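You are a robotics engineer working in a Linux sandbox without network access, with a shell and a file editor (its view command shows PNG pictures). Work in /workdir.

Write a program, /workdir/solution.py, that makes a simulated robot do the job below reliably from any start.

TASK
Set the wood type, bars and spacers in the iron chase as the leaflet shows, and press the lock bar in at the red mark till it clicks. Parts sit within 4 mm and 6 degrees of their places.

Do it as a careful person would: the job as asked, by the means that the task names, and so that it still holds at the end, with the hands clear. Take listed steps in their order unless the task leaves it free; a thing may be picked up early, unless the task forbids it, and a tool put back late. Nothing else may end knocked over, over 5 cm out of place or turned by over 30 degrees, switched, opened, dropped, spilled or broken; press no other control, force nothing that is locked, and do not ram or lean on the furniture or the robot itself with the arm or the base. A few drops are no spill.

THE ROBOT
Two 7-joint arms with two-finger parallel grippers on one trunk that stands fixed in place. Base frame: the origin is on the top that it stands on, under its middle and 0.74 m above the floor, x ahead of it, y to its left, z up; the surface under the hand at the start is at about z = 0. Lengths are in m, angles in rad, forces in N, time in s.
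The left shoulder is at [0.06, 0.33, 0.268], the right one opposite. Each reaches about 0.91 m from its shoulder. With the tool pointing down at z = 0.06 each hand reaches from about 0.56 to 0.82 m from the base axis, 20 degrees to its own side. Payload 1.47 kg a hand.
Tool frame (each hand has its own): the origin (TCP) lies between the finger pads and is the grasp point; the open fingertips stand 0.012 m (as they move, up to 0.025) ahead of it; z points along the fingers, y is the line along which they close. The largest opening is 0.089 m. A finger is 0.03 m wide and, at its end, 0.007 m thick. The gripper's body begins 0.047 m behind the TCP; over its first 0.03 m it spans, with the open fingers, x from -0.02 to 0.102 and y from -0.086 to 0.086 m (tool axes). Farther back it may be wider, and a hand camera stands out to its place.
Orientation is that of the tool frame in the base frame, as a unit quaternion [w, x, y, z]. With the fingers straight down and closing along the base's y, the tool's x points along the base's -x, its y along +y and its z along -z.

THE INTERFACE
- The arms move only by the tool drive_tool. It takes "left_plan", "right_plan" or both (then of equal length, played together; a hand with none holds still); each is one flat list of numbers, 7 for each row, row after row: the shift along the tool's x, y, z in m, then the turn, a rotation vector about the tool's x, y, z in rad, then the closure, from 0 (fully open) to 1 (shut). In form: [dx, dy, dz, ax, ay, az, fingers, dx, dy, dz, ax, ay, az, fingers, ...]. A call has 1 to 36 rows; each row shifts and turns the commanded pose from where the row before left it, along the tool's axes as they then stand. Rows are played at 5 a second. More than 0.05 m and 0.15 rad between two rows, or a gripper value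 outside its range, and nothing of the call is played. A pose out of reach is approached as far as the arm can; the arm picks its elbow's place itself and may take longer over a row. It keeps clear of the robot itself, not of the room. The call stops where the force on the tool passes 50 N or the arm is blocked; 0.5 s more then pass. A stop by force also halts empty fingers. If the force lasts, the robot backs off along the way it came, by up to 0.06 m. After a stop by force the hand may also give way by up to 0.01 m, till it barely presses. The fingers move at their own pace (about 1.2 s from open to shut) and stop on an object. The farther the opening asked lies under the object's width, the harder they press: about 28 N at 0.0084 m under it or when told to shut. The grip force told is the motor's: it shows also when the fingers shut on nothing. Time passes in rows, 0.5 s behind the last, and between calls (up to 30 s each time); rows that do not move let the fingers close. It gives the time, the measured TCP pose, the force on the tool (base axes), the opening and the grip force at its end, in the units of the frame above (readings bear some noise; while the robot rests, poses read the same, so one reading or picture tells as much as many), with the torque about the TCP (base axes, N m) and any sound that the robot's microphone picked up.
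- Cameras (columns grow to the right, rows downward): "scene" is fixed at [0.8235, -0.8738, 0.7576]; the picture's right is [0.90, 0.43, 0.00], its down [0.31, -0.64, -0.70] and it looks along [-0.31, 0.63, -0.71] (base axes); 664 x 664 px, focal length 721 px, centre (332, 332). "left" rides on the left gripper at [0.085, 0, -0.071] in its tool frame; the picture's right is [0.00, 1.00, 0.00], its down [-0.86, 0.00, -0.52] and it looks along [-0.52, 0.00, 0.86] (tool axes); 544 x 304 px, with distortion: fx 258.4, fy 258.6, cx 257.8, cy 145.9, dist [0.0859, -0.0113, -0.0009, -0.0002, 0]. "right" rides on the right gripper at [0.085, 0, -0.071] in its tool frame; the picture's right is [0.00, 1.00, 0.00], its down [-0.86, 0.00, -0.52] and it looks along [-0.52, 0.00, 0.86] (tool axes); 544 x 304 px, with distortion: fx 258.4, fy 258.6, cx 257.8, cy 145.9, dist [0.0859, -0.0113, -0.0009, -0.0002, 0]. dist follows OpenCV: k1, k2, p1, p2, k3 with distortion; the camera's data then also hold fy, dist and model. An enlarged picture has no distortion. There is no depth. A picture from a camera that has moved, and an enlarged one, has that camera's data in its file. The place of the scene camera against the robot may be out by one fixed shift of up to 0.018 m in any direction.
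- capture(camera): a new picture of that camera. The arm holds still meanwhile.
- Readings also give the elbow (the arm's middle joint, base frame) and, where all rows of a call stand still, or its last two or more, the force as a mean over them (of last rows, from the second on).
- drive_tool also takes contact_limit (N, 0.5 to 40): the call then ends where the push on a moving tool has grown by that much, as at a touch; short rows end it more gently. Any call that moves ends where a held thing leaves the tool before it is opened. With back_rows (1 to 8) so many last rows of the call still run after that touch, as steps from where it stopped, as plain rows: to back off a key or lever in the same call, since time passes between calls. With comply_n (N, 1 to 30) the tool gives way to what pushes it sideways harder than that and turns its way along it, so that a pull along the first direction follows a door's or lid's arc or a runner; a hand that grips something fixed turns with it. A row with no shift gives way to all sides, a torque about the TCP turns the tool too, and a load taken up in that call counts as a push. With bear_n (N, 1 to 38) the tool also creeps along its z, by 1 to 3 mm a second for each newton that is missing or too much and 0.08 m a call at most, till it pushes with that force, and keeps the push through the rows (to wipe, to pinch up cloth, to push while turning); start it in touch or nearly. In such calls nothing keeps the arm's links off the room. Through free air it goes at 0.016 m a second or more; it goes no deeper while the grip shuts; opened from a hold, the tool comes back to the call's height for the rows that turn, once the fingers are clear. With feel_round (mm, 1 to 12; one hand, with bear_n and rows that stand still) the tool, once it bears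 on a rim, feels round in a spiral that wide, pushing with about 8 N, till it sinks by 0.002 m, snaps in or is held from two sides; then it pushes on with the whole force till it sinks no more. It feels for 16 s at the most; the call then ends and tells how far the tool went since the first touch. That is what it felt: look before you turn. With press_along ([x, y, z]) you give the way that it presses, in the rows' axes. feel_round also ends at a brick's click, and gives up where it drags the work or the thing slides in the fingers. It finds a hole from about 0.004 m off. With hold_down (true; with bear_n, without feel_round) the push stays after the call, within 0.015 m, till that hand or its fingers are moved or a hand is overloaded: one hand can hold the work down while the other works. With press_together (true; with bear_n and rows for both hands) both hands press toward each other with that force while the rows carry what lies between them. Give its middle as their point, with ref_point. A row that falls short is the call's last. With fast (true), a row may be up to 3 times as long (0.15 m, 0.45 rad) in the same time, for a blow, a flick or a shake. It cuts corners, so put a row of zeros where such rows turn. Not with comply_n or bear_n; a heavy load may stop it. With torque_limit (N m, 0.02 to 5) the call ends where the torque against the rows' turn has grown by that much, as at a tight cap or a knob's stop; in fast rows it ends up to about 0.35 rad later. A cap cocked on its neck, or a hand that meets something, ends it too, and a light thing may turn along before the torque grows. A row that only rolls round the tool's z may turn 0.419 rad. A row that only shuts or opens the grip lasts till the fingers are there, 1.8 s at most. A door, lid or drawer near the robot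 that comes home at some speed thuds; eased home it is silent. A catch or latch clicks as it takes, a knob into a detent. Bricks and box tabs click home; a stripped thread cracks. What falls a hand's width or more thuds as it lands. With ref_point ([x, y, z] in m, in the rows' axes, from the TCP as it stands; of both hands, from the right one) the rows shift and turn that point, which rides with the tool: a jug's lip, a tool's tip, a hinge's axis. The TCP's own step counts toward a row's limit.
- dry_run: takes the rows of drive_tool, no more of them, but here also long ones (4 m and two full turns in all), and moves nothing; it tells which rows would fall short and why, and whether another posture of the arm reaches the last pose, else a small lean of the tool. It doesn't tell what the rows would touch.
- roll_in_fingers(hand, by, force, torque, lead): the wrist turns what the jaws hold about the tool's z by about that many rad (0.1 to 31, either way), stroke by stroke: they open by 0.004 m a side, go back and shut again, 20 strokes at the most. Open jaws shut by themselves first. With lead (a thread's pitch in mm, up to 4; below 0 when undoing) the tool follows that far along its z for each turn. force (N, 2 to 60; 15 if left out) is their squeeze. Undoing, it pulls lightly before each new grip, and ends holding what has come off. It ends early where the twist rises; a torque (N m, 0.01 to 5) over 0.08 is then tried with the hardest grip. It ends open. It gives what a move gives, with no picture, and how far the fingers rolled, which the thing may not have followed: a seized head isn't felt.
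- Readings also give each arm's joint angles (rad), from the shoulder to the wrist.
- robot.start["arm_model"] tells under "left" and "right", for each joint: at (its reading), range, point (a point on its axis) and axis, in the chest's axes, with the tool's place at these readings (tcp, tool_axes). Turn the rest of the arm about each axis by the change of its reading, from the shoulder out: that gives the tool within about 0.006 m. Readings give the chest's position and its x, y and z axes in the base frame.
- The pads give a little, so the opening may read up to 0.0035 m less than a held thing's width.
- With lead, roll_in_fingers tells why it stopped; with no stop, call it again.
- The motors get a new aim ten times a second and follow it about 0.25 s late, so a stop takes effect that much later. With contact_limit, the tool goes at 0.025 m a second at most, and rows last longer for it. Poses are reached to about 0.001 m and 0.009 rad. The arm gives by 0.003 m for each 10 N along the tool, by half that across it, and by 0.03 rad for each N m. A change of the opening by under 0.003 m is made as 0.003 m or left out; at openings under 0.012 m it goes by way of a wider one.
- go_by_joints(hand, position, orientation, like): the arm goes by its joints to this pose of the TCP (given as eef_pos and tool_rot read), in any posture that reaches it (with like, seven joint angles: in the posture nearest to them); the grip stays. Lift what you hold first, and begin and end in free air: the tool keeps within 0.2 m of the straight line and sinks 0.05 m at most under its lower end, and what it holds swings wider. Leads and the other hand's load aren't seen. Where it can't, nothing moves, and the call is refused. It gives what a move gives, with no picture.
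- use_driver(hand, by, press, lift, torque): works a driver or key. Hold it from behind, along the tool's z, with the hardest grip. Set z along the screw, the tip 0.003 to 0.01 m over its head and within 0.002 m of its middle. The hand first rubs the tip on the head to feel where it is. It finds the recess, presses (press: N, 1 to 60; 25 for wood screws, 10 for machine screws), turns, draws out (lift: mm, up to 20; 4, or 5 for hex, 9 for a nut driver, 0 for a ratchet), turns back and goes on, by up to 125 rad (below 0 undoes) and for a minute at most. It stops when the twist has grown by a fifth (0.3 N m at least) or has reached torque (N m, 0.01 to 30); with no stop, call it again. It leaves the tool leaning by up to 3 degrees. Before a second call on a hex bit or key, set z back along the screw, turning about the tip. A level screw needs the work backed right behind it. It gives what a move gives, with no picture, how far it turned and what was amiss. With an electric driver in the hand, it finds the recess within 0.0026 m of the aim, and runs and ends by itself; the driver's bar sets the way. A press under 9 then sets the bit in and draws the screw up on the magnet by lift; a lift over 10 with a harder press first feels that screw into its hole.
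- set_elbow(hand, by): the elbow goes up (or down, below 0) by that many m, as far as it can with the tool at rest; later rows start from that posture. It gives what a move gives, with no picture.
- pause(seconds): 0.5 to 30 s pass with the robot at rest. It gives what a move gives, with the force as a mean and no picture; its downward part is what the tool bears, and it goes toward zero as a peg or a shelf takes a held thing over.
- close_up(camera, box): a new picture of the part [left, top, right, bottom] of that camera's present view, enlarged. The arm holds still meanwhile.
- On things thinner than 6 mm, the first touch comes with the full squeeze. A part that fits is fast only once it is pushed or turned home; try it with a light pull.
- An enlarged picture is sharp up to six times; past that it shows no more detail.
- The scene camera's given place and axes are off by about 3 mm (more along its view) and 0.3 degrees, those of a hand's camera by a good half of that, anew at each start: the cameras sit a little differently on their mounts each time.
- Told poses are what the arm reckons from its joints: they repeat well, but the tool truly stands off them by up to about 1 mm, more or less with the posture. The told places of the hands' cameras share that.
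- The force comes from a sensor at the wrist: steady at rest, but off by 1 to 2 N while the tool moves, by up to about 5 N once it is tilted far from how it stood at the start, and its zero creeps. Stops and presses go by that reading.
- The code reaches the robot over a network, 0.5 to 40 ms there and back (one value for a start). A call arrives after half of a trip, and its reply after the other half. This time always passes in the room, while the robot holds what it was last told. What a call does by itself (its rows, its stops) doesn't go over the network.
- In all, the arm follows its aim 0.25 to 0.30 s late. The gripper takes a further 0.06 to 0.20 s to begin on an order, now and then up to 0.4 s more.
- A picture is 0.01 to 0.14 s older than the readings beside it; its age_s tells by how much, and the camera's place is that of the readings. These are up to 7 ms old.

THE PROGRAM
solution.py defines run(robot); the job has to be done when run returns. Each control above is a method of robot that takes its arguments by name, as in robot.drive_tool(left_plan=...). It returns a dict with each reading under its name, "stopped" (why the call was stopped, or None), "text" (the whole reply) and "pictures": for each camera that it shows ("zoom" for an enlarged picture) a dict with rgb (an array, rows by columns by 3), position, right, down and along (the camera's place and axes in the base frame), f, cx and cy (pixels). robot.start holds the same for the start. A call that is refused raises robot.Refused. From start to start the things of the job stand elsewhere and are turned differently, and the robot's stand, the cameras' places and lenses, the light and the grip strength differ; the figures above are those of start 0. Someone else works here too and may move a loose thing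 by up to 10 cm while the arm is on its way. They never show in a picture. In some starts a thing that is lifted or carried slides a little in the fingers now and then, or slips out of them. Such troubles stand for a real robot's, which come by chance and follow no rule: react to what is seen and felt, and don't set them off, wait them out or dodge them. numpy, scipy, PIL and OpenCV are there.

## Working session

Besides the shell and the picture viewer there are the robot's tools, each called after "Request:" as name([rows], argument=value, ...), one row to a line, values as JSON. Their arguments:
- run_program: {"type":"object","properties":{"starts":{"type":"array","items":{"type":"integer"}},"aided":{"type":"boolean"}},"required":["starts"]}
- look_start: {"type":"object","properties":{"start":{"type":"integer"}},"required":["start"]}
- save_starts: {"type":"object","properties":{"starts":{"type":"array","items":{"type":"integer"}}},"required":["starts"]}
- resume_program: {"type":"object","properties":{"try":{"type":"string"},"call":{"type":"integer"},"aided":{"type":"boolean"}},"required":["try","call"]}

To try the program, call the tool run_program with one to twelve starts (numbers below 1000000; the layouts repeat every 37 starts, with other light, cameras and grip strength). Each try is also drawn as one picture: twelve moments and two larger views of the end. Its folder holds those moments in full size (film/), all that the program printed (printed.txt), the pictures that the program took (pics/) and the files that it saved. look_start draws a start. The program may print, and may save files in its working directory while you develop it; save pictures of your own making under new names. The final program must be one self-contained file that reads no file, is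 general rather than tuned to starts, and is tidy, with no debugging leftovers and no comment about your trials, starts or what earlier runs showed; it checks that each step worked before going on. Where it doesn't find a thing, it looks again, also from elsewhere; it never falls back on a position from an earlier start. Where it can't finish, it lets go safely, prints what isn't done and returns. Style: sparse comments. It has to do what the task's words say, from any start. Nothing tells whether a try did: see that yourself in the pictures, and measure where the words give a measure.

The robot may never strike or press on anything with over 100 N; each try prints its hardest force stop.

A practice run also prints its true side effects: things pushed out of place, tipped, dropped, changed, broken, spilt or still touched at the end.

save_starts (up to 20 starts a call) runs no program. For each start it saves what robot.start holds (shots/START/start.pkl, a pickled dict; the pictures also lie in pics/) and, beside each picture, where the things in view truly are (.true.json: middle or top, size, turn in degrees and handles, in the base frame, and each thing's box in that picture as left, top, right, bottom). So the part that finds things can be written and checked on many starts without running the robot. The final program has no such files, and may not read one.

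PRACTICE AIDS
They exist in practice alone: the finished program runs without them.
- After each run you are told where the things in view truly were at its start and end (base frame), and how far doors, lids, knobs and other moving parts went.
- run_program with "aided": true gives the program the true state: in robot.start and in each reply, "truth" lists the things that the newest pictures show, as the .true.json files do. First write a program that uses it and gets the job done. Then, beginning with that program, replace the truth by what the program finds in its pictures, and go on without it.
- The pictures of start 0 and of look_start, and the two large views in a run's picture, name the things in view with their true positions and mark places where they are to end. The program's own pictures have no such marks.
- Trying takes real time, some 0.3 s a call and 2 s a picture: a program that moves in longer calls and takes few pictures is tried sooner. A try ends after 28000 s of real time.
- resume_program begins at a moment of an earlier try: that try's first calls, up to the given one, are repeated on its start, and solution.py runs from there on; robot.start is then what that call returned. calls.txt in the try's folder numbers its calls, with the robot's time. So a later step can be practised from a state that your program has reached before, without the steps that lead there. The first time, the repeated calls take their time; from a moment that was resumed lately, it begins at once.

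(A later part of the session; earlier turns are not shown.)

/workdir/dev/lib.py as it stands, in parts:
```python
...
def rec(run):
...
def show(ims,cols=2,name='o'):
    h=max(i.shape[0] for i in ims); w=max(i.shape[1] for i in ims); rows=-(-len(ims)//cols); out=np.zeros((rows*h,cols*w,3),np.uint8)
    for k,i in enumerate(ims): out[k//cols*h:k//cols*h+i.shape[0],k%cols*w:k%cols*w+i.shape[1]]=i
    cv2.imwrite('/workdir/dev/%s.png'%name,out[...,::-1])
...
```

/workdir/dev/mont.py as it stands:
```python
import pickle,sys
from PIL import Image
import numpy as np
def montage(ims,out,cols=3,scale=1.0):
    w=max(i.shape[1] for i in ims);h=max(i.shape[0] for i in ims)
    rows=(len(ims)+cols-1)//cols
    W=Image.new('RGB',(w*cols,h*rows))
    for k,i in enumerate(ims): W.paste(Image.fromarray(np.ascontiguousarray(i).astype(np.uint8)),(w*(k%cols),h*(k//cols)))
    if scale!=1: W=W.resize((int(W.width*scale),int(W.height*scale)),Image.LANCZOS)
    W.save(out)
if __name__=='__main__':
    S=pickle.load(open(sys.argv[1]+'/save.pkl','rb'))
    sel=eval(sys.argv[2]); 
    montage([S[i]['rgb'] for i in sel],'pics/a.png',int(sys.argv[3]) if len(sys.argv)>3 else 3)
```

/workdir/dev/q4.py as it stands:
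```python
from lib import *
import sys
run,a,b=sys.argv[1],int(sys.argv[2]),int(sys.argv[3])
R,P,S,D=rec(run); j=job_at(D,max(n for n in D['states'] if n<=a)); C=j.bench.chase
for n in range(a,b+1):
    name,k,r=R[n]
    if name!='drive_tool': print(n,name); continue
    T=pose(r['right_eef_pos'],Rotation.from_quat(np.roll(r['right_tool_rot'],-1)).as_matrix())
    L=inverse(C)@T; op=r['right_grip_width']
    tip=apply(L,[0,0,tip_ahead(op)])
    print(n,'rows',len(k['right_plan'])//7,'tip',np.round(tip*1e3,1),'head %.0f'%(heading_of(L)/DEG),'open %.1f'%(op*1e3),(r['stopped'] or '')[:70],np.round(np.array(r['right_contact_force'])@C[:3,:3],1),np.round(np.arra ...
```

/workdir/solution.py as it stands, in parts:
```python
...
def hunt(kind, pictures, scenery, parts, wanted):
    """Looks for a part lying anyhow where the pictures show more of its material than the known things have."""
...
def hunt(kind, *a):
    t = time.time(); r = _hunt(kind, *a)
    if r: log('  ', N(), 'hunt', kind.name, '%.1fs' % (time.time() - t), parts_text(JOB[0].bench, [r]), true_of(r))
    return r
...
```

Request:
run_program(starts=[104,141,90,127,119,178], aided=true)

```text
start 104: the program ran to its end; ended at 1000 s after 581 calls; force stops 0; side effects: none; picture: runs/036_start104/film.png
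truly, at the start (base frame, m): furniture bar middle [0.296, -0.214, 0.018], turned -45.0 degrees; blank spacer middle [0.674, -0.387, 0.018], turned -47.0 degrees; poster letter o middle [0.795, -0.512, 0.021], turned -156.0 degrees; poster letter p middle [0.393, -0.215, 0.021], turned -45.0 degrees; poster letter e middle [0.314, -0.091, 0.021], turned 137.0 degrees; poster letter n middle [0.734, -0.587, 0.021], turned -140.0 degrees; blank spacer middle [0.668, -0.489, 0.018], turned -39.0 degrees; furniture bar middle [0.621, -0.539, 0.018], turned -45.0 degrees; poster letter s middle [0.448, -0.161, 0.021], turned -47.0 degrees; poster letter t middle [0.6, -0.45, 0.021], turned 3.0 degrees; poster letter d middle [0.722, -0.435, 0.021], turned -42.0 degrees; poster letter o middle [0.34, -0.139, 0.021], turned 6.0 degrees; furniture bar middle [0.26, -0.25, 0.018], turned -45.0 degrees; lock bar middle [0.568, -0.602, 0.02], turned 118.0 degrees; iron chase middle [0.484, -0.35, 0.019], turned -45.0 degrees; wood type work board middle [0.495, -0.339, 0.005], turned -45.0 degrees
truly, at the end (base frame, m): furniture bar middle [0.492, -0.342, 0.023], turned -45.0 degrees; blank spacer middle [0.469, -0.275, 0.023], turned -45.0 degrees; poster letter o middle [0.428, -0.321, 0.026], turned -45.0 degrees; poster letter p middle [0.522, -0.328, 0.026], turned -45.0 degrees; poster letter e middle [0.504, -0.31, 0.026], turned -45.0 degrees; poster letter n middle [0.486, -0.292, 0.026], turned -45.0 degrees; blank spacer middle [0.558, -0.364, 0.023], turned 135.0 degrees; furniture bar middle [0.536, -0.299, 0.023], turned -45.0 degrees; poster letter s middle [0.513, -0.406, 0.026], turned -45.0 degrees; poster letter t middle [0.494, -0.388, 0.026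], turned -45.0 degrees; poster letter u middle [0.476, -0.369, 0.026], turned -45.0 degrees; poster letter d middle [0.457, -0.35, 0.026], turned -45.0 degrees; poster letter i middle [0.442, -0.335, 0.026], turned -45.0 degrees; poster letter o middle [0.54, -0.347, 0.026], turned -45.0 degrees; furniture bar middle [0.449, -0.385, 0.023], turned -45.0 degrees; lock bar middle [0.435, -0.4, 0.025], turned 135.0 degrees
Setback: the U is no longer where it was.
The forme is set and the lock bar has clicked.

start 141: the program ran to its end; ended at 1164 s after 658 calls; force stops 0; side effects: none; picture: runs/036_start141/film.png
truly, at the start (base frame, m): furniture bar middle [0.296, -0.214, 0.018], turned -45.0 degrees; blank spacer middle [0.674, -0.387, 0.018], turned -47.0 degrees; poster letter o middle [0.795, -0.512, 0.021], turned -156.0 degrees; poster letter p middle [0.393, -0.215, 0.021], turned -45.0 degrees; poster letter e middle [0.314, -0.091, 0.021], turned 137.0 degrees; poster letter n middle [0.734, -0.587, 0.021], turned -140.0 degrees; blank spacer middle [0.668, -0.489, 0.018], turned -39.0 degrees; furniture bar middle [0.621, -0.539, 0.018], turned -45.0 degrees; poster letter s middle [0.448, -0.161, 0.021], turned -47.0 degrees; poster letter t middle [0.6, -0.45, 0.021], turned 3.0 degrees; poster letter u middle [0.199, -0.041, 0.013], turned -95.0 degrees; poster letter d middle [0.722, -0.435, 0.021], turned -42.0 degrees; poster letter i middle [0.239, -0.107, 0.021], turned -86.0 degrees; poster letter o middle [0.34, -0.139, 0.021], turned 6.0 degrees; furniture bar middle [0.26, -0.25, 0.018], turned -45.0 degrees; lock bar middle [0.568, -0.602, 0.02], turned 118.0 degrees
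truly, at the end (base frame, m): furniture bar middle [0.536, -0.299, 0.023], turned 135.0 degrees; blank spacer middle [0.469, -0.275, 0.023], turned 135.0 degrees; poster letter o middle [0.427, -0.321, 0.026], turned 135.0 degrees; poster letter p middle [0.522, -0.329, 0.026], turned -45.0 degrees; poster letter e middle [0.504, -0.311, 0.026], turned -45.0 degrees; poster letter n middle [0.486, -0.293, 0.026], turned -45.0 degrees; blank spacer middle [0.558, -0.365, 0.023], turned -45.0 degrees; furniture bar middle [0.492, -0.342, 0.023], turned -45.0 degrees; poster letter s middle [0.513, -0.406, 0.026], turned -45.0 degrees; poster letter t middle [0.494, -0.388, 0.026], turned -45.0 degrees; poster letter u middle [0.476, -0.369, 0.026], turned -45.0 degrees; poster letter d middle [0.457, -0.35, 0.026], turned -45.0 degrees; poster letter i middle [0.442, -0.335, 0.026], turned -45.0 degrees; poster letter o middle [0.541, -0.348, 0.026], turned -45.0 degrees; furniture bar middle [0.449, -0.386, 0.023], turned -45.0 degrees; lock bar middle [0.435, -0.4, 0.025], turned 135.0 degrees
Setback: the bar slipped from the fingers.
Setback: the fingers missed the bar.
Setback: the E slipped from the fingers.
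Setback: the fingers missed the U.
Setback: a move was cut short (stopped in row 4 (right hand): the held thing left the tool; the commanded pose is now the measured one).
The forme is set and the lock bar has clicked.

start 90: the program ran to its end; ended at 1010 s after 589 calls; force stops 0; side effects: none; picture: runs/036_start90/film.png
truly, at the start (base frame, m): furniture bar middle [0.296, -0.214, 0.018], turned -45.0 degrees; blank spacer middle [0.663, -0.363, 0.018], turned -136.0 degrees; poster letter o middle [0.827, -0.493, 0.021], turned -58.0 degrees; poster letter p middle [0.404, -0.231, 0.021], turned -99.0 degrees; poster letter e middle [0.351, -0.064, 0.021], turned -47.0 degrees; poster letter n middle [0.775, -0.56, 0.021], turned -17.0 degrees; blank spacer middle [0.668, -0.489, 0.018], turned -39.0 degrees; furniture bar middle [0.621, -0.539, 0.018], turned -45.0 degrees; poster letter s middle [0.47, -0.182, 0.021], turned 116.0 degrees; poster letter t middle [0.592, -0.439, 0.021], turned -110.0 degrees; poster letter u middle [0.225, -0.023, 0.013], turned 173.0 degrees; poster letter d middle [0.717, -0.443, 0.021], turned 159.0 degrees; poster letter i middle [0.235, -0.108, 0.021], turned 40.0 degrees; poster letter o middle [0.357, -0.177, 0.021], turned -101.0 degrees; furniture bar middle [0.257, -0.285, 0.018], turned -60.0 degrees; lock bar middle [0.585, -0.575, 0.02], turned -45.0 degrees
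truly, at the end (base frame, m): furniture bar middle [0.492, -0.342, 0.023], turned 135.0 degrees; blank spacer middle [0.469, -0.275, 0.023], turned 135.0 degrees; poster letter o middle [0.427, -0.321, 0.026], turned 135.0 degrees; poster letter p middle [0.522, -0.328, 0.026], turned -45.0 degrees; poster letter e middle [0.504, -0.311, 0.026], turned -45.0 degrees; poster letter n middle [0.486, -0.293, 0.026], turned -45.0 degrees; blank spacer middle [0.558, -0.365, 0.023], turned -45.0 degrees; furniture bar middle [0.536, -0.299, 0.023], turned -45.0 degrees; poster letter s middle [0.513, -0.406, 0.026], turned -45.0 degrees; poster letter t middle [0.494, -0.388, 0.026], turned -45.0 degrees; poster letter u middle [0.476, -0.369, 0.026], turned -45.0 degrees; poster letter d middle [0.457, -0.35, 0.026], turned -45.0 degrees; poster letter i middle [0.442, -0.336, 0.026], turned -45.0 degrees; poster letter o middle [0.541, -0.347, 0.026], turned -45.0 degrees; furniture bar middle [0.449, -0.386, 0.023], turned -45.0 degrees; lock bar middle [0.435, -0.399, 0.025], turned -45.0 degrees
Setback: the spacer is no longer where it was.
The forme is set and the lock bar has clicked.

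start 127: the program ran to its end; ended at 983 s after 577 calls; force stops 0; side effects: none; picture: runs/036_start127/film.png
truly, at the start (base frame, m): furniture bar middle [0.296, -0.214, 0.018], turned -45.0 degrees; blank spacer middle [0.663, -0.363, 0.018], turned -136.0 degrees; poster letter o middle [0.827, -0.493, 0.021], turned -58.0 degrees; poster letter p middle [0.404, -0.231, 0.021], turned -99.0 degrees; poster letter e middle [0.351, -0.064, 0.021], turned -47.0 degrees; poster letter n middle [0.775, -0.56, 0.021], turned -17.0 degrees; blank spacer middle [0.668, -0.489, 0.018], turned -39.0 degrees; furniture bar middle [0.621, -0.539, 0.018], turned -45.0 degrees; poster letter s middle [0.47, -0.182, 0.021], turned 116.0 degrees; poster letter t middle [0.592, -0.439, 0.021], turned -110.0 degrees; poster letter u middle [0.225, -0.023, 0.013], turned 173.0 degrees; poster letter d middle [0.717, -0.443, 0.021], turned 159.0 degrees; poster letter i middle [0.235, -0.108, 0.021], turned 40.0 degrees; poster letter o middle [0.357, -0.177, 0.021], turned -101.0 degrees; furniture bar middle [0.257, -0.285, 0.018], turned -60.0 degrees; lock bar middle [0.585, -0.575, 0.02], turned -45.0 degrees
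truly, at the end (base frame, m): furniture bar middle [0.492, -0.342, 0.023], turned 135.0 degrees; blank spacer middle [0.469, -0.275, 0.023], turned 135.0 degrees; poster letter o middle [0.428, -0.321, 0.026], turned -45.0 degrees; poster letter p middle [0.522, -0.328, 0.026], turned -45.0 degrees; poster letter e middle [0.504, -0.31, 0.026], turned -45.0 degrees; poster letter n middle [0.486, -0.292, 0.026], turned -45.0 degrees; blank spacer middle [0.558, -0.364, 0.023], turned 135.0 degrees; furniture bar middle [0.536, -0.299, 0.023], turned -45.0 degrees; poster letter s middle [0.513, -0.406, 0.026], turned -45.0 degrees; poster letter t middle [0.494, -0.387, 0.026], turned -45.0 degrees; poster letter u middle [0.476, -0.369, 0.026], turned -45.0 degrees; poster letter d middle [0.457, -0.35, 0.026], turned -45.0 degrees; poster letter i middle [0.442, -0.335, 0.026], turned -45.0 degrees; poster letter o middle [0.541, -0.347, 0.026], turned -45.0 degrees; furniture bar middle [0.449, -0.385, 0.023], turned -45.0 degrees; lock bar middle [0.435, -0.4, 0.025], turned -45.0 degrees
The forme is set and the lock bar has clicked.

start 119: the program ran to its end; ended at 949 s after 561 calls; force stops 0; side effects: none; picture: runs/036_start119/film.png
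truly, at the start (base frame, m): furniture bar middle [0.331, -0.178, 0.018], turned -45.0 degrees; blank spacer middle [0.711, -0.324, 0.018], turned -133.0 degrees; poster letter o middle [0.892, -0.466, 0.019], turned 109.0 degrees; poster letter p middle [0.462, -0.191, 0.021], turned 149.0 degrees; poster letter e middle [0.385, -0.054, 0.021], turned 127.0 degrees; poster letter n middle [0.852, -0.546, 0.019], turned 88.0 degrees; blank spacer middle [0.701, -0.474, 0.018], turned -35.0 degrees; furniture bar middle [0.656, -0.503, 0.018], turned -45.0 degrees; poster letter s middle [0.534, -0.153, 0.021], turned 41.0 degrees; poster letter t middle [0.651, -0.383, 0.021], turned -98.0 degrees; poster letter u middle [0.449, -0.124, 0.021], turned -145.0 degrees; poster letter d middle [0.757, -0.4, 0.021], turned -42.0 degrees; poster letter i middle [0.31, -0.081, 0.021], turned 52.0 degrees; poster letter o middle [0.38, -0.132, 0.021], turned -45.0 degrees; furniture bar middle [0.295, -0.214, 0.018], turned -45.0 degrees; lock bar middle [0.661, -0.63, 0.02], turned -64.0 degrees
truly, at the end (base frame, m): furniture bar middle [0.528, -0.307, 0.023], turned 135.0 degrees; blank spacer middle [0.504, -0.24, 0.023], turned -45.0 degrees; poster letter o middle [0.463, -0.286, 0.026], turned -45.0 degrees; poster letter p middle [0.557, -0.292, 0.026], turned -45.0 degrees; poster letter e middle [0.539, -0.275, 0.026], turned -45.0 degrees; poster letter n middle [0.521, -0.257, 0.026], turned 135.0 degrees; blank spacer middle [0.593, -0.329, 0.023], turned 135.0 degrees; furniture bar middle [0.571, -0.263, 0.023], turned -45.0 degrees; poster letter s middle [0.548, -0.37, 0.026], turned -45.0 degrees; poster letter t middle [0.53, -0.352, 0.026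], turned -45.0 degrees; poster letter u middle [0.511, -0.333, 0.026], turned -45.0 degrees; poster letter d middle [0.492, -0.314, 0.026], turned -45.0 degrees; poster letter i middle [0.477, -0.3, 0.026], turned -45.0 degrees; poster letter o middle [0.576, -0.311, 0.026], turned 135.0 degrees; furniture bar middle [0.485, -0.35, 0.023], turned 135.0 degrees; lock bar middle [0.47, -0.364, 0.025], turned -45.0 degrees
The forme is set and the lock bar has clicked.

start 178: the program ran to its end; ended at 1165 s after 637 calls; force stops 0; side effects: none; picture: runs/036_start178/film.png
truly, at the start (base frame, m): furniture bar middle [0.296, -0.214, 0.018], turned -45.0 degrees; blank spacer middle [0.674, -0.387, 0.018], turned -47.0 degrees; poster letter o middle [0.795, -0.512, 0.021], turned -156.0 degrees; poster letter p middle [0.393, -0.215, 0.021], turned -45.0 degrees; poster letter e middle [0.314, -0.091, 0.021], turned 137.0 degrees; poster letter n middle [0.734, -0.587, 0.021], turned -140.0 degrees; blank spacer middle [0.668, -0.489, 0.018], turned -39.0 degrees; furniture bar middle [0.621, -0.539, 0.018], turned -45.0 degrees; poster letter s middle [0.448, -0.161, 0.021], turned -47.0 degrees; poster letter t middle [0.6, -0.45, 0.021], turned 3.0 degrees; poster letter u middle [0.199, -0.041, 0.013], turned -95.0 degrees; poster letter d middle [0.722, -0.435, 0.021], turned -42.0 degrees; poster letter i middle [0.239, -0.107, 0.021], turned -86.0 degrees; poster letter o middle [0.34, -0.139, 0.021], turned 6.0 degrees; furniture bar middle [0.26, -0.25, 0.018], turned -45.0 degrees; lock bar middle [0.568, -0.602, 0.02], turned 118.0 degrees
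truly, at the end (base frame, m): furniture bar middle [0.492, -0.342, 0.023], turned -45.0 degrees; blank spacer middle [0.469, -0.275, 0.023], turned 135.0 degrees; poster letter o middle [0.428, -0.321, 0.026], turned 135.0 degrees; poster letter p middle [0.521, -0.328, 0.026], turned -45.0 degrees; poster letter e middle [0.504, -0.31, 0.026], turned -45.0 degrees; poster letter n middle [0.486, -0.292, 0.026], turned -45.0 degrees; blank spacer middle [0.558, -0.365, 0.023], turned -45.0 degrees; furniture bar middle [0.536, -0.299, 0.023], turned -45.0 degrees; poster letter s middle [0.512, -0.406, 0.026], turned -45.0 degrees; poster letter t middle [0.494, -0.387, 0.026], turned -45.0 degrees; poster letter u middle [0.476, -0.369, 0.026], turned -45.0 degrees; poster letter d middle [0.457, -0.35, 0.026], turned -45.0 degrees; poster letter i middle [0.442, -0.336, 0.026], turned -45.0 degrees; poster letter o middle [0.54, -0.347, 0.026], turned -45.0 degrees; furniture bar middle [0.449, -0.385, 0.023], turned -45.0 degrees; lock bar middle [0.435, -0.399, 0.025], turned 135.0 degrees
Setback: the spacer is no longer where it was.
Setback: a move was cut short (stopped in row 17 (right hand): the held thing left the tool; the commanded pose is now the measured one).
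Setback: a move was cut short (stopped in row 13 (right hand): the held thing left the tool; the commanded pose is now the measured one).
The forme is set and the lock bar has clicked.
```

```bash
cd /workdir/runs; for s in 104 141 178 90; do echo "== $s"; awk '/SLOT 11/{f=1} /SLOT 12/{f=0} f' 036_start$s/log.txt | grep -vE "follow|inspect|held|pushed|released" | sed 's/  */ /g' | cut -c1-170; done; echo; grep -B8 -A3 "missed the bar" 036_start141/log.txt | sed 's/  */ /g' | cut -c1-200
```

```text
== 104
#379 t=658 SLOT 11 U(-420,17,-1 t90 0.85) loose 5 TRUE-EST [ 0.6 0.3 -0.5] yaw 51 tilt 90
 #381 pick TROUBLE the U is no longer where it was
 #386 hunt U 2.5s U(-439,113,-1 t90 0.68) TRUE-EST [ 0.6 0.4 -0.5] yaw 81 tilt 90
#386 round [-441.2 35.9 0.1] 5 lock(237,-119,6 t0 0.81) bar(-229,-89,4 t0 0.87) S(-160,108,7 t0 0.82) T(153,11,7 t0 0.75) U(-439,113,-1 t90 0.68)
#386 recovered
 #394 hunt U 4.8s U(-439,113,-1 t90 0.74) TRUE-EST [ 0.5 0.5 -0.5] yaw -2 tilt 90
#394 t=685 SLOT 11 U(-439,113,-1 t90 0.74) loose 5 TRUE-EST [ 0.5 0.5 -0.5] yaw -2 tilt 90
 #400 picked U open 63 width 45.0 read 48.4 lean 36 TRUE-EST [ 0. 0.5 -0.5] yaw -2 tilt 90
 #402 drive cont=3.0 row 10 touch [0.4, 0.2, -0.5]
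 #404 staged [ 50. -245. -2.5] [ 0. 0. -45.]
 #406 go_by [0.3, -0.3, 0.4]
#409 t=722 SLOT 11 U(52,-244,-2 t0 0.82) loose 5 TRUE-EST [-0.6 0.1 0.4] yaw -0 tilt 0
 #415 picked U open 63 width 45.0 read 44.8 lean 0 TRUE-EST [-0.4 0.3 0.4] yaw 0 tilt 0
== 141
#422 t=758 SLOT 11 U(-421,17,-1 t90 0.74) loose 5 TRUE-EST [ 0.2 -0.1 -0.6] yaw -85 tilt 90
 #429 pick TROUBLE the fingers missed the U
 #434 hunt U 2.3s U(-417,9,-1 t90 0.74) TRUE-EST [-0.2 0.4 -0.6] yaw -24 tilt 90
#434 round [-441.3 35.5 0.1] 5 bar(-230,-89,4 t0 0.86) S(-160,108,7 t0 0.87) T(153,11,7 t0 0.74) lock(237,-119,6 t0 0.70) U(-417,9,-1 t90 0.74)
#434 recovered
 #436 go_by [0.0, 0.1, -0.2]
#443 t=800 SLOT 11 U(-417,8,-1 t90 0.80) loose 5 TRUE-EST [-0.2 0.5 -0.6] yaw 44 tilt 90
 #449 picked U open 51 width 45.0 read 44.9 lean 0 TRUE-EST [-0.3 0.5 -0.6] yaw 34 tilt 90
 #451 drive cont=3.0 row 14 touch [0.5, -0.2, 0.5]
 #453 staged [ 250. -245. -0.6] [-127.3 0. -127.3]
#461 t=838 SLOT 11 U(250,-245,-1 t90 0.72) loose 5 TRUE-EST [-0.8 0.6 -0.6] yaw 80 tilt 90
 #468 picked U open 63 width 45.0 read 49.0 lean 30 TRUE-EST [-0.5 0.5 -0.6] yaw 47 tilt 90
 #470 drive cont=3.0 row 8 touch [0.3, -0.8, 1.4]
 #472 staged [ 50. -245. -2.5] [ 0. 0. -45.]
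#476 t=867 SLOT 11 U(48,-248,-2 t0 0.83) loose 5 TRUE-EST [-0.6 0.1 0.3] yaw -0 tilt 0
 #482 picked U open 63 width 45.0 read 44.9 lean 0 TRUE-EST [-0.6 0.4 0.3] yaw -0 tilt 0
== 178
#455 t=852 SLOT 11 U(-421,16,-1 t90 0.71) loose 5 TRUE-EST [-0.1 0.2 0. ] yaw -82 tilt 90
 #461 picked U open 63 width 45.0 read 48.8 lean 30 TRUE-EST [-0.6 0.7 0. ] yaw -83 tilt 90
 #463 drive cont=3.0 row 9 touch [-0.7, -0.1, 1.6]
 #465 staged [ 50. -245. -2.5] [ 0. 0. -45.]
 #467 go_by [-0.4, 0.2, 0.7]
#470 t=896 SLOT 11 U(53,-243,-2 t0 0.83) loose 5 TRUE-EST [-0. 0. 0.9] yaw 0 tilt 0
 #476 picked U open 63 width 45.0 read 44.9 lean 0 TRUE-EST [-0. 0.4 0.9] yaw 0 tilt 0
== 90
#416 t=743 SLOT 11 U(-415,48,-1 t90 0.82) loose 5 TRUE-EST [ 0.3 -0.1 -0.5] yaw -21 tilt 90
 #422 picked U open 63 width 45.0 read 48.4 lean 36 TRUE-EST [ 0.1 0.2 -0.5] yaw -6 tilt 90
 #424 drive cont=3.0 row 9 touch [1.0, 0.5, 0.5]
 #426 staged [ 50. -245. -2.5] [ 0. 0. -45.]
#430 t=770 SLOT 11 U(48,-248,-2 t0 0.80) loose 5 TRUE-EST [-0.2 0.5 0.4] yaw -0 tilt 0
 #436 picked U open 63 width 45.0 read 44.8 lean 0 TRUE-EST [-0.1 0.5 0.4] yaw -0 tilt 0

#39 survey 15 bar(230,-37,4 t0 0.86) N(344,9,7 t0 0.69) O(334,105,7 t0 0.80) lock(237,-120,6 t0 0.84) D(228,108,7 t0 0.79) T(153,11,7 t0 0.78) spacer(160,108,3 t0 0.87) spacer(228,31,3 t0 0.86) bar(-2
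 #41 go_by [0.2, -0.1, 0.1]
#44 t=88 SLOT 0 bar(230,-37,4 t0 0.89) loose 15 TRUE-EST [-0.1 0.7 0.3] yaw 0 tilt 0
 #50 drive row 5 (right hand): the held thing left the tool [0.5, -0.2, 0.0]
 #50 pick TROUBLE the bar slipped from the fingers
#55 round [229.5 -36.9 0. ] 15 O(334,105,7 t0 0.80) D(228,108,7 t0 0.79) spacer(160,108,3 t0 0.87) bar(-230,-88,4 t0 0.80) bar(-230,-37,4 t0 0.82) P(-160,31,7 t0 0.87) S(-160,108,7 t0 0.82) O(-251,47,
#55 recovered
#59 t=117 SLOT 0 bar(229,-31,4 t0 0.90) loose 15 TRUE-EST [-0.3 0.6 0.3] yaw -0 tilt 0
 #66 pick TROUBLE the fingers missed the bar
#71 round [229.1 -30.9 0. ] 15 spacer(160,108,3 t0 0.87) bar(-230,-88,4 t0 0.80) bar(-230,-37,4 t0 0.82) P(-160,31,7 t0 0.87) S(-160,108,7 t0 0.82) O(-251,47,7 t0 0.76) E(-304,63,7 t0 0.81) I(-345,-2,
#71 recovered
#75 t=147 SLOT 0 bar(-230,-37,4 t0 0.88) loose 15 TRUE-EST [0.6 0.1 0.3] yaw 0 tilt 0
```

```bash
cd /workdir/dev; OMP_NUM_THREADS=1 python3 q4.py 036_start141 45 50; OMP_NUM_THREADS=1 python3 q4.py 036_start141 60 66;  OMP_NUM_THREADS=1 python3 q4.py 036_start141 423 429; cat > q5.py <<'EOF'
from lib import *
R,P,S,D=rec('036_start141')
for n in (49,50,64,65,427,428): print(n,R[n][2]['right_finger_force'],R[n][2]['right_grip_width'],R[n][2]['text'][:150].replace('\n',' | '))
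ims=[cv2.resize(P[n].rgb,None,fx=330/P[n].rgb.shape[0],fy=330/P[n].rgb.shape[0]) for n in sorted(P) if n in (46,61,424,431)]
show(ims,4)
EOF
OMP_NUM_THREADS=1 python3 q5.py
```

```text
45 rows 8 tip [230.2 -37.3  43. ] head -0 open 34.0  [ 0.1  0.  -0.2] [-0.01  0.02  0.  ]
46 close_up
47 rows 1 tip [229.8 -36.4  33. ] head -0 open 34.0  [0.2 0.4 0.1] [-0.06  0.04  0.  ]
48 rows 11 tip [230.  -36.8   2.7] head 0 open 34.0  [0.6 0.2 0.1] [-0.03  0.1  -0.01]
49 rows 1 tip [229.9 -36.9   2. ] head 0 open 16.0  [0.5 0.4 0.3] [-0.06  0.16  0.  ]
50 rows 5 tip [229.5 -36.9  32.2] head 0 open 4.1 stopped in row 5 (right hand): the held thing left the tool; the comma [0.5 0.2 0. ] [-0.03  0.08 -0.01]
60 rows 10 tip [228.5 -31.8  42.5] head 179 open 34.3  [ 0.1  0.1 -0.2] [-0.    0.01  0.  ]
61 close_up
62 rows 1 tip [228.8 -31.7  33. ] head 180 open 34.3  [-0.   0.1  0.1] [-0.03 -0.   -0.01]
63 rows 11 tip [229.5 -31.9   1.8] head 180 open 34.3  [0.3 0.1 0.1] [-0.02  0.05  0.  ]
64 rows 1 tip [229.3 -31.5   2.8] head 180 open 4.8  [0.4 0.4 0. ] [-0.06  0.04 -0.01]
65 rows 1 tip [229.2 -31.6   2.9] head 180 open 33.7  [0.2 0.4 0. ] [-0.06  0.02  0.  ]
66 rows 4 tip [229.1 -30.9  42.6] head 180 open 33.7  [ 0.2  0.1 -0.2] [-0.02  0.02 -0.02]
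423 rows 16 tip [-441.6   35.3   31.5] head 138 open 62.9  [-0.2 -0.4 -0. ] [ 0.07 -0.07  0.09]
424 close_up
425 rows 1 tip [-437.    31.    24.1] head 138 open 62.9  [-0.6  0.3 -0.1] [-0.01 -0.1   0.07]
426 rows 11 tip [-423.9   19.4    0. ] head 138 open 62.9  [-0.8  0.5 -0.1] [-0.04 -0.12  0.06]
427 rows 1 tip [-421.7   17.3   -3.6] head 138 open 32.6  [-0.4  0.4 -0.2] [-0.03 -0.08  0.05]
428 rows 1 tip [-423.6   19.    -0.2] head 138 open 62.9  [-0.5  0.1 -0.3] [ 0.   -0.1   0.07]
429 rows 5 tip [-441.3   35.4   32.2] head 138 open 62.9  [-0.4  0.2 -0.2] [-0.01 -0.08  0.05]
49 28.2 0.016 clock: 99.8 | left_eef_pos: [0.3306, 0.3602, 0.42] | left_tool_rot: [0.0, 0.0, 1.0, 0.0] | left_contact_force: [-0.4, -0.1, 0.0] | left_mean force: [-0.38, 0.
50 0.0 0.0041 clock: 101.5 | left_eef_pos: [0.3306, 0.3602, 0.42] | left_tool_rot: [0.0, 0.0, 1.0, 0.0] | left_contact_force: [-0.6, 0.0, 0.0] | left_torque: [0.0, -0.08, 0
64 0.1 0.0048 clock: 126.4 | left_eef_pos: [0.3306, 0.3602, 0.42] | left_tool_rot: [0.0, 0.0, 1.0, 0.0] | left_contact_force: [-0.8, 0.0, 0.0] | left_mean force: [-0.63, 0.
65 0.1 0.0337 clock: 127.5 | left_eef_pos: [0.3306, 0.3602, 0.42] | left_tool_rot: [0.0, 0.0, 1.0, 0.0] | left_contact_force: [-0.7, 0.0, -0.2] | left_mean force: [-0.64, 0
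427 0.0 0.0326 clock: 770.9 | left_eef_pos: [0.3305, 0.36, 0.4199] | left_tool_rot: [0.0, 0.0, 1.0, 0.0] | left_contact_force: [-0.1, 1.1, 1.1] | left_mean force: [-0.29, 0.
428 0.1 0.0629 clock: 772.3 | left_eef_pos: [0.3305, 0.36, 0.4199] | left_tool_rot: [0.0, 0.0, 1.0, 0.0] | left_contact_force: [-0.2, 0.9, 1.3] | left_mean force: [-0.32, 0.
```

```bash
cd /workdir; cat dev/chaos.py; grep -h "CHAOS" runs/031_start38/log.txt | head; python3 dev/build.py chaos 4 0 7
```

```text
# ================= chaos (dev only): the robot itself drops parts and takes set ones out
CH = dict(rng=None, drops=None, outs=None, n=0, live=False)
def chaos_init(j):
    if CH['rng'] is None:
        rng = CH['rng'] = np.random.default_rng(int(j.robot.start['pictures']['right']['rgb'].sum()) + SEED)
        CH['drops'] = set(rng.choice(18, DROPS, replace=False).tolist())
        ks = sorted(rng.choice(np.arange(4, 16), OUTS, replace=False).tolist())
        CH['outs'] = {k: int(rng.choice([i for i in range(k - 1) if SLOTS[i].kind.letter] + ([0] if k == 4 else [7] if k in (9, 10, 11) else []))) for k in ks}
        log('CHAOS', CH['drops'], CH['outs'])
_travel = Bench.travel
def travel(b, goal, **kw):
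    j = JOB[0]; arm = j.arm
    if b.held and not CH['live'] and b.near_chase(goal[:3, 3], 0):
        CH['n'] += 1
        if CH['n'] - 1 in CH['drops']:
            real = j.robot.drive_tool
            def once(**k):
                del j.robot.drive_tool
                rows = np.array(k['right_plan']).reshape(-1, 7); cut = int(CH['rng'].integers(0, len(rows))); shut = rows[0, 6]
                rows = rows[:cut + 3].copy(); rows[cut:, 6] = 1 - (j.width + 0.012) / OPEN
                real(right_plan=rows.ravel().tolist())
                r = dict(real(right_plan=[0.0] * 6 + [float(shut)])); r['stopped'] = 'chaos'
                log('   CHAOS drop', b.held.kind.name, 'row', cut, 'at', apply(inverse(b.room), np.array(r['right_eef_pos'])) * 1e3)
                return r
            j.robot.drive_tool = once
    return _travel(b, goal, **kw)
Bench.travel = travel
def take_out(j, i):
    b, arm, slot = j.bench, j.arm, SLOTS[i]; part = b.set[slot]; kind = slot.kind; rng = CH['rng']
    top = part.T @ pose([0.055 * kind.long, 0, 0])
    w = kind.size[1]; tips = (14.0 if i == 0 else 5 if kind.long else 18.3) * MM
    if i == 7: tips = 24.5 * MM; return log('   CHAOS skipped')
    tool = pose(np.r_[top[:2, 3], b.chase[2, 3] + tips + tip_ahead(w)], pointing_down(b.nearer(heading_of(b.chase))))
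    arm.fingers(w + 8 * MM); b.travel(shifted(tool, 0.03 * UP)); arm.creep(tool); arm.fingers(w - 12 * MM)
    arm.line(shifted(tool, 0.035 * UP), step=0.005)
    n = len(b.set)
    spot = [0, -0.055, 0.002] if n <= 8 and (kind.long or rng.random() < 0.6) else [rng.uniform(-.08, .08), -0.16, -0.012]
    goal = pose(apply(b.chase, spot) + (tips + tip_ahead(w)) * UP + (tool[:3, 3] - part.place) * [1, 1, 0], turn(rng.uniform(-.5, .5) * UP * (not kind.long)) @ tool[:3, :3])
    arm.line(pose(np.r_[goal[:2, 3], arm.aim[2, 3]], goal[:3, :3])); arm.creep(goal); arm.fingers(w + 6 * MM); arm.line(shifted(goal, 0.05 * UP))
    log('   CHAOS took out', i, kind.name, 'with', n, 'set, to', np.array(spot) * 1e3)
_fill = Job.fill
def fill(j, slot):
    chaos_init(j); k = SLOTS.index(slot)
    if k in CH['outs'] and len(j.bench.set) == k:
        CH['live'] = True; take_out(j, CH['outs'].pop(k)); CH['live'] = False
    return _fill(j, slot)
Job.fill = fill
CHAOS {0, 6, 9, 11, 12, 13, 16} {5: 2}
   CHAOS drop bar row 3 at [129.7   5.8  61. ]
   CHAOS took out 2 N with 5 set, to [ -42.9 -160.   -12. ]
   CHAOS drop O row 25 at [46.1 28.1 64.5]
   CHAOS drop spacer row 1 at [180.7  30.6  64.9]
   CHAOS drop bar row 3 at [-113.8  -18.8   62. ]
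   CHAOS drop bar row 1 at [-172.7  -85.6   62.6]
   CHAOS drop bar row 9 at [ 2.5 -2.9 61.4]
   CHAOS drop I row 3 at [-156.6    5.2   64.4]
2130 lines
```

Request:
run_program(starts=[210,215,220,225], aided=true)

```text
start 210: the program ran to its end; ended at 1106 s after 667 calls; force stops 0; side effects: none; picture: runs/037_start210/film.png
truly, at the start (base frame, m): furniture bar middle [0.331, -0.249, 0.018], turned -45.0 degrees; blank spacer middle [0.687, -0.411, 0.018], turned -135.0 degrees; poster letter o middle [0.805, -0.518, 0.021], turned -53.0 degrees; poster letter p middle [0.414, -0.233, 0.021], turned -97.0 degrees; poster letter e middle [0.324, -0.016, 0.018], turned 86.0 degrees; poster letter n middle [0.751, -0.573, 0.021], turned -44.0 degrees; blank spacer middle [0.717, -0.537, 0.018], turned 44.0 degrees; furniture bar middle [0.638, -0.543, 0.018], turned 130.0 degrees; poster letter s middle [0.483, -0.196, 0.021], turned -47.0 degrees; poster letter t middle [0.655, -0.477, 0.021], turned -45.0 degrees; poster letter u middle [0.4, -0.117, 0.021], turned -120.0 degrees; poster letter d middle [0.751, -0.448, 0.021], turned -54.0 degrees; poster letter i middle [0.315, -0.117, 0.021], turned -44.0 degrees; poster letter o middle [0.346, -0.198, 0.021], turned -169.0 degrees; furniture bar middle [0.295, -0.285, 0.018], turned -45.0 degrees; lock bar middle [0.62, -0.61, 0.02], turned -45.0 degrees
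truly, at the end (base frame, m): furniture bar middle [0.528, -0.377, 0.023], turned -45.0 degrees; blank spacer middle [0.504, -0.311, 0.023], turned -45.0 degrees; poster letter o middle [0.463, -0.356, 0.026], turned -45.0 degrees; poster letter p middle [0.557, -0.363, 0.026], turned -45.0 degrees; poster letter e middle [0.539, -0.346, 0.026], turned -45.0 degrees; poster letter n middle [0.521, -0.328, 0.026], turned -45.0 degrees; blank spacer middle [0.594, -0.4, 0.023], turned -45.0 degrees; furniture bar middle [0.571, -0.334, 0.023], turned 135.0 degrees; poster letter s middle [0.548, -0.441, 0.026], turned -45.0 degrees; poster letter t middle [0.53, -0.423, 0.026], turned -45.0 degrees; poster letter u middle [0.512, -0.405, 0.026], turned -45.0 degrees; poster letter d middle [0.492, -0.386, 0.026], turned -45.0 degrees; poster letter i middle [0.478, -0.371, 0.026], turned -45.0 degrees; poster letter o middle [0.576, -0.382, 0.026], turned 135.0 degrees; furniture bar middle [0.484, -0.421, 0.023], turned -45.0 degrees; lock bar middle [0.47, -0.435, 0.025], turned -45.0 degrees
Setback: a move was cut short (chaos).
Setback: a move was cut short (chaos).
Setback: a move was cut short (chaos).
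Setback: a move was cut short (chaos).
The forme is set and the lock bar has clicked.

start 215: the program ran to its end; ended at 1333 s after 770 calls; force stops 0; side effects: none; picture: runs/037_start215/film.png
truly, at the start (base frame, m): furniture bar middle [0.296, -0.214, 0.018], turned -45.0 degrees; blank spacer middle [0.674, -0.387, 0.018], turned -47.0 degrees; poster letter o middle [0.795, -0.512, 0.021], turned -156.0 degrees; poster letter p middle [0.393, -0.215, 0.021], turned -45.0 degrees; poster letter n middle [0.734, -0.587, 0.021], turned -140.0 degrees; blank spacer middle [0.668, -0.489, 0.018], turned -39.0 degrees; furniture bar middle [0.621, -0.539, 0.018], turned -45.0 degrees; poster letter s middle [0.448, -0.161, 0.021], turned -47.0 degrees; poster letter t middle [0.6, -0.45, 0.021], turned 3.0 degrees; poster letter u middle [0.199, -0.041, 0.013], turned -95.0 degrees; poster letter d middle [0.722, -0.435, 0.021], turned -42.0 degrees; poster letter i middle [0.239, -0.107, 0.021], turned -86.0 degrees; furniture bar middle [0.26, -0.25, 0.018], turned -45.0 degrees; lock bar middle [0.568, -0.602, 0.02], turned 118.0 degrees; iron chase middle [0.484, -0.35, 0.019], turned -45.0 degrees; wood type work board middle [0.495, -0.339, 0.005], turned -45.0 degrees
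truly, at the end (base frame, m): furniture bar middle [0.536, -0.299, 0.023], turned -45.0 degrees; blank spacer middle [0.469, -0.275, 0.023], turned -45.0 degrees; poster letter o middle [0.427, -0.321, 0.026], turned 135.0 degrees; poster letter p middle [0.521, -0.328, 0.026], turned -44.0 degrees; poster letter e middle [0.504, -0.31, 0.026], turned -45.0 degrees; poster letter n middle [0.486, -0.292, 0.026], turned -45.0 degrees; blank spacer middle [0.559, -0.365, 0.023], turned -45.0 degrees; furniture bar middle [0.492, -0.342, 0.023], turned -45.0 degrees; poster letter s middle [0.513, -0.406, 0.026], turned -45.0 degrees; poster letter t middle [0.495, -0.388, 0.026], turned -45.0 degrees; poster letter u middle [0.476, -0.37, 0.026], turned -45.0 degrees; poster letter d middle [0.457, -0.351, 0.026], turned -45.0 degrees; poster letter i middle [0.442, -0.336, 0.026], turned -45.0 degrees; poster letter o middle [0.541, -0.348, 0.026], turned 135.0 degrees; furniture bar middle [0.449, -0.386, 0.023], turned -45.0 degrees; lock bar middle [0.435, -0.4, 0.025], turned 135.0 degrees
Setback: a move was cut short (chaos).
Setback: a move was cut short (chaos).
Setback: the fingers missed the U.
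Setback: a move was cut short (chaos).
Setback: a move was cut short (chaos).
The forme is set and the lock bar has clicked.

start 220: the program ran to its end; ended at 1263 s after 705 calls; force stops 0; side effects: none; picture: runs/037_start220/film.png
truly, at the start (base frame, m): furniture bar middle [0.331, -0.249, 0.018], turned -45.0 degrees; blank spacer middle [0.68, -0.414, 0.018], turned -14.0 degrees; poster letter o middle [0.794, -0.528, 0.021], turned 64.0 degrees; poster letter p middle [0.433, -0.267, 0.021], turned -130.0 degrees; poster letter e middle [0.327, -0.052, 0.021], turned -176.0 degrees; poster letter n middle [0.753, -0.613, 0.021], turned -118.0 degrees; blank spacer middle [0.703, -0.525, 0.018], turned -39.0 degrees; furniture bar middle [0.656, -0.574, 0.018], turned -45.0 degrees; poster letter s middle [0.484, -0.223, 0.021], turned -172.0 degrees; poster letter t middle [0.655, -0.477, 0.021], turned -45.0 degrees; poster letter u middle [0.296, -0.124, 0.021], turned 177.0 degrees; poster letter d middle [0.748, -0.45, 0.021], turned -141.0 degrees; poster letter i middle [0.35, -0.189, 0.021], turned -166.0 degrees; poster letter o middle [0.422, -0.185, 0.021], turned 137.0 degrees; furniture bar middle [0.295, -0.285, 0.018], turned -45.0 degrees; lock bar middle [0.62, -0.61, 0.02], turned -45.0 degrees
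truly, at the end (base frame, m): furniture bar middle [0.528, -0.378, 0.023], turned 135.0 degrees; blank spacer middle [0.593, -0.399, 0.023], turned -45.0 degrees; poster letter o middle [0.463, -0.356, 0.026], turned -45.0 degrees; poster letter p middle [0.557, -0.363, 0.026], turned -45.0 degrees; poster letter e middle [0.539, -0.346, 0.026], turned -45.0 degrees; poster letter n middle [0.521, -0.328, 0.026], turned -45.0 degrees; blank spacer middle [0.504, -0.311, 0.023], turned -45.0 degrees; furniture bar middle [0.571, -0.334, 0.023], turned -45.0 degrees; poster letter s middle [0.547, -0.441, 0.026], turned -45.0 degrees; poster letter t middle [0.529, -0.423, 0.026], turned -45.0 degrees; poster letter u middle [0.511, -0.404, 0.026], turned -45.0 degrees; poster letter d middle [0.492, -0.385, 0.026], turned -45.0 degrees; poster letter i middle [0.477, -0.371, 0.026], turned 135.0 degrees; poster letter o middle [0.576, -0.382, 0.026], turned -45.0 degrees; furniture bar middle [0.484, -0.421, 0.023], turned 135.0 degrees; lock bar middle [0.47, -0.435, 0.025], turned -45.0 degrees
Setback: the bar is no longer where it was.
Setback: a move was cut short (chaos).
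Setback: a move was cut short (chaos).
Setback: a move was cut short (chaos).
Setback: a move was cut short (chaos).
The forme is set and the lock bar has clicked.

start 225: the program ran to its end; ended at 1048 s after 634 calls; force stops 0; side effects: none; picture: runs/037_start225/film.png
truly, at the start (base frame, m): furniture bar middle [0.331, -0.178, 0.018], turned -45.0 degrees; blank spacer middle [0.683, -0.331, 0.018], turned 141.0 degrees; poster letter o middle [0.834, -0.537, 0.021], turned -135.0 degrees; poster letter p middle [0.429, -0.18, 0.021], turned -45.0 degrees; poster letter e middle [0.401, -0.019, 0.021], turned -92.0 degrees; poster letter n middle [0.771, -0.495, 0.021], turned -117.0 degrees; blank spacer middle [0.703, -0.454, 0.018], turned -39.0 degrees; furniture bar middle [0.656, -0.503, 0.018], turned -45.0 degrees; poster letter s middle [0.503, -0.143, 0.021], turned -172.0 degrees; poster letter t middle [0.655, -0.406, 0.021], turned -45.0 degrees; poster letter u middle [0.248, -0.083, 0.021], turned 9.0 degrees; poster letter d middle [0.757, -0.4, 0.021], turned -42.0 degrees; poster letter i middle [0.332, -0.083, 0.021], turned -45.0 degrees; poster letter o middle [0.38, -0.132, 0.021], turned -45.0 degrees; furniture bar middle [0.295, -0.214, 0.018], turned -45.0 degrees; lock bar middle [0.624, -0.569, 0.02], turned -64.0 degrees
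truly, at the end (base frame, m): furniture bar middle [0.571, -0.264, 0.023], turned -45.0 degrees; blank spacer middle [0.504, -0.24, 0.023], turned 135.0 degrees; poster letter o middle [0.463, -0.285, 0.026], turned -45.0 degrees; poster letter p middle [0.557, -0.293, 0.026], turned -45.0 degrees; poster letter e middle [0.539, -0.275, 0.026], turned -45.0 degrees; poster letter n middle [0.521, -0.257, 0.026], turned -45.0 degrees; blank spacer middle [0.593, -0.329, 0.023], turned 135.0 degrees; furniture bar middle [0.528, -0.307, 0.023], turned -45.0 degrees; poster letter s middle [0.548, -0.37, 0.026], turned -45.0 degrees; poster letter t middle [0.529, -0.352, 0.026], turned -45.0 degrees; poster letter u middle [0.511, -0.334, 0.026], turned -45.0 degrees; poster letter d middle [0.492, -0.314, 0.026], turned -45.0 degrees; poster letter i middle [0.477, -0.3, 0.026], turned -45.0 degrees; poster letter o middle [0.576, -0.312, 0.026], turned -45.0 degrees; furniture bar middle [0.485, -0.35, 0.023], turned 135.0 degrees; lock bar middle [0.47, -0.364, 0.025], turned -45.0 degrees
Setback: a move was cut short (chaos).
Setback: a move was cut short (chaos).
Setback: a move was cut short (chaos).
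Setback: a move was cut short (chaos).
The forme is set and the lock bar has clicked.
```

```bash
cd /workdir; python3 dev/build.py final; cp solution.py dev/final_v4.py; md5sum solution.py; awk 'length>120' solution.py | wc -l; grep -nE "truth|open\(|pickle|chaos|CHAOS|RESUME|log\(" solution.py | grep -v "np.log" ; python3 -m pyflakes solution.py 2>&1 | head; diff dev/final_v2.py solution.py; head -30 solution.py
```

```text
1968 lines
207e332d73a90885d5c54685ccf871c1  solution.py
0
python3.13: No module named pyflakes
788a789,795
> def ends_shown(kind, T, picture, others):
>     """Whether both ends of a long part have its colour; its sides would fit just as well further along."""
>     points, normals, _ = kind.skin
>     ends = [side * points[:, 0] > points[:, 0].max() - 7 * MM for side in (-1, 1)]
>     return all(colouring(kind, T, [picture], others, (points[end], normals[end])) > 0.15 for end in ends)
> 
> 
819c826
<     """Refines a guess, reading a letter anew, and scores it."""
---
>     """Refines a guess and scores it; a letter that lies face up is read anew."""
822c829
<     if kind.letter and likeness(kind, T, pictures, others) is not None:
---
>     if kind.letter and not Part(kind, T).toppled and likeness(kind, T, pictures, others) is not None:
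874c881,883
<         if near(top[:3, 3] - 5 * MM * UP, known + fixed, 3 * MM):
---
>         # Over the rim only a bar's seed counts; the others there come from the chase itself.
>         taken = known + (near(top[:3, 3], fixed, 1.5 * MM) if name == "bar" else fixed)
>         if near(top[:3, 3] - 5 * MM * UP, taken, 3 * MM):
1007,1010c1016
<             T = fit(kind.shape, T, views, (2, 1.5, 1, 1), others)
<             part = Part(kind, T, judge(kind, T, views, others))
<             if not part.toppled:
<                 part = settle(kind, T, views, others, ())
---
>             part = settle(kind, T, views, others, (2, 1.5, 1, 1))
1204a1211,1214
>     def needed(self, part):
>         """Whether the forme has room for a loose part besides those of its kind that are seen better."""
>         return part.kind in self.wanting(part.score + 1e-9)
> 
1245c1255
<             known = [*self.set.values(), *(part for part in self.loose if part.score >= 0.62)]
---
>             known = [*self.set.values(), *(part for part in self.loose if part.score >= 0.62 and self.needed(part))]
1248,1250c1258,1259
<         # Of a kind that is seen more often than it is needed, the doubtful ones are dropped.
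<         self.loose = [part for part in self.loose if part.kind in self.wanting(part.score + 1e-9)
<                       or part.score > 0.7 and part.kind.name != "spacer"]
---
>         self.loose = [part for part in self.loose
>                       if self.needed(part) or part.score > 0.7 and part.kind.name != "spacer"]
1541a1551
>         displaced = kind.long and bench.misses_at(part.place) < 2 and not ends_shown(kind, T, picture, others)
1543c1553
<         if judge(kind, T, [picture], others) < 0.4 or apart(T, part.T)[0] > 6 * MM:
---
>         if displaced or judge(kind, T, [picture], others) < 0.4 or apart(T, part.T)[0] > 6 * MM:
"""Sets the OPEN STUDIO forme in the chase and presses the lock bar in."""
import re
from collections import Counter
from contextlib import suppress
from functools import cached_property, lru_cache
from itertools import product

import cv2
import numpy as np
from scipy import ndimage
from scipy.spatial.transform import Rotation

MM = 0.001
DEG = np.pi / 180
X_AXIS, Y_AXIS, UP = np.eye(3)
CORNERS = np.array(list(product((-1, 1), repeat=3)))


class Trouble(Exception):
    """A step did not work."""


class Hopeless(Exception):
    """The job cannot be finished."""


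# ---------------------------------------------------------------- geometry

def turn(vector):
    return cv2.Rodrigues(np.asarray(vector, float))[0]
```

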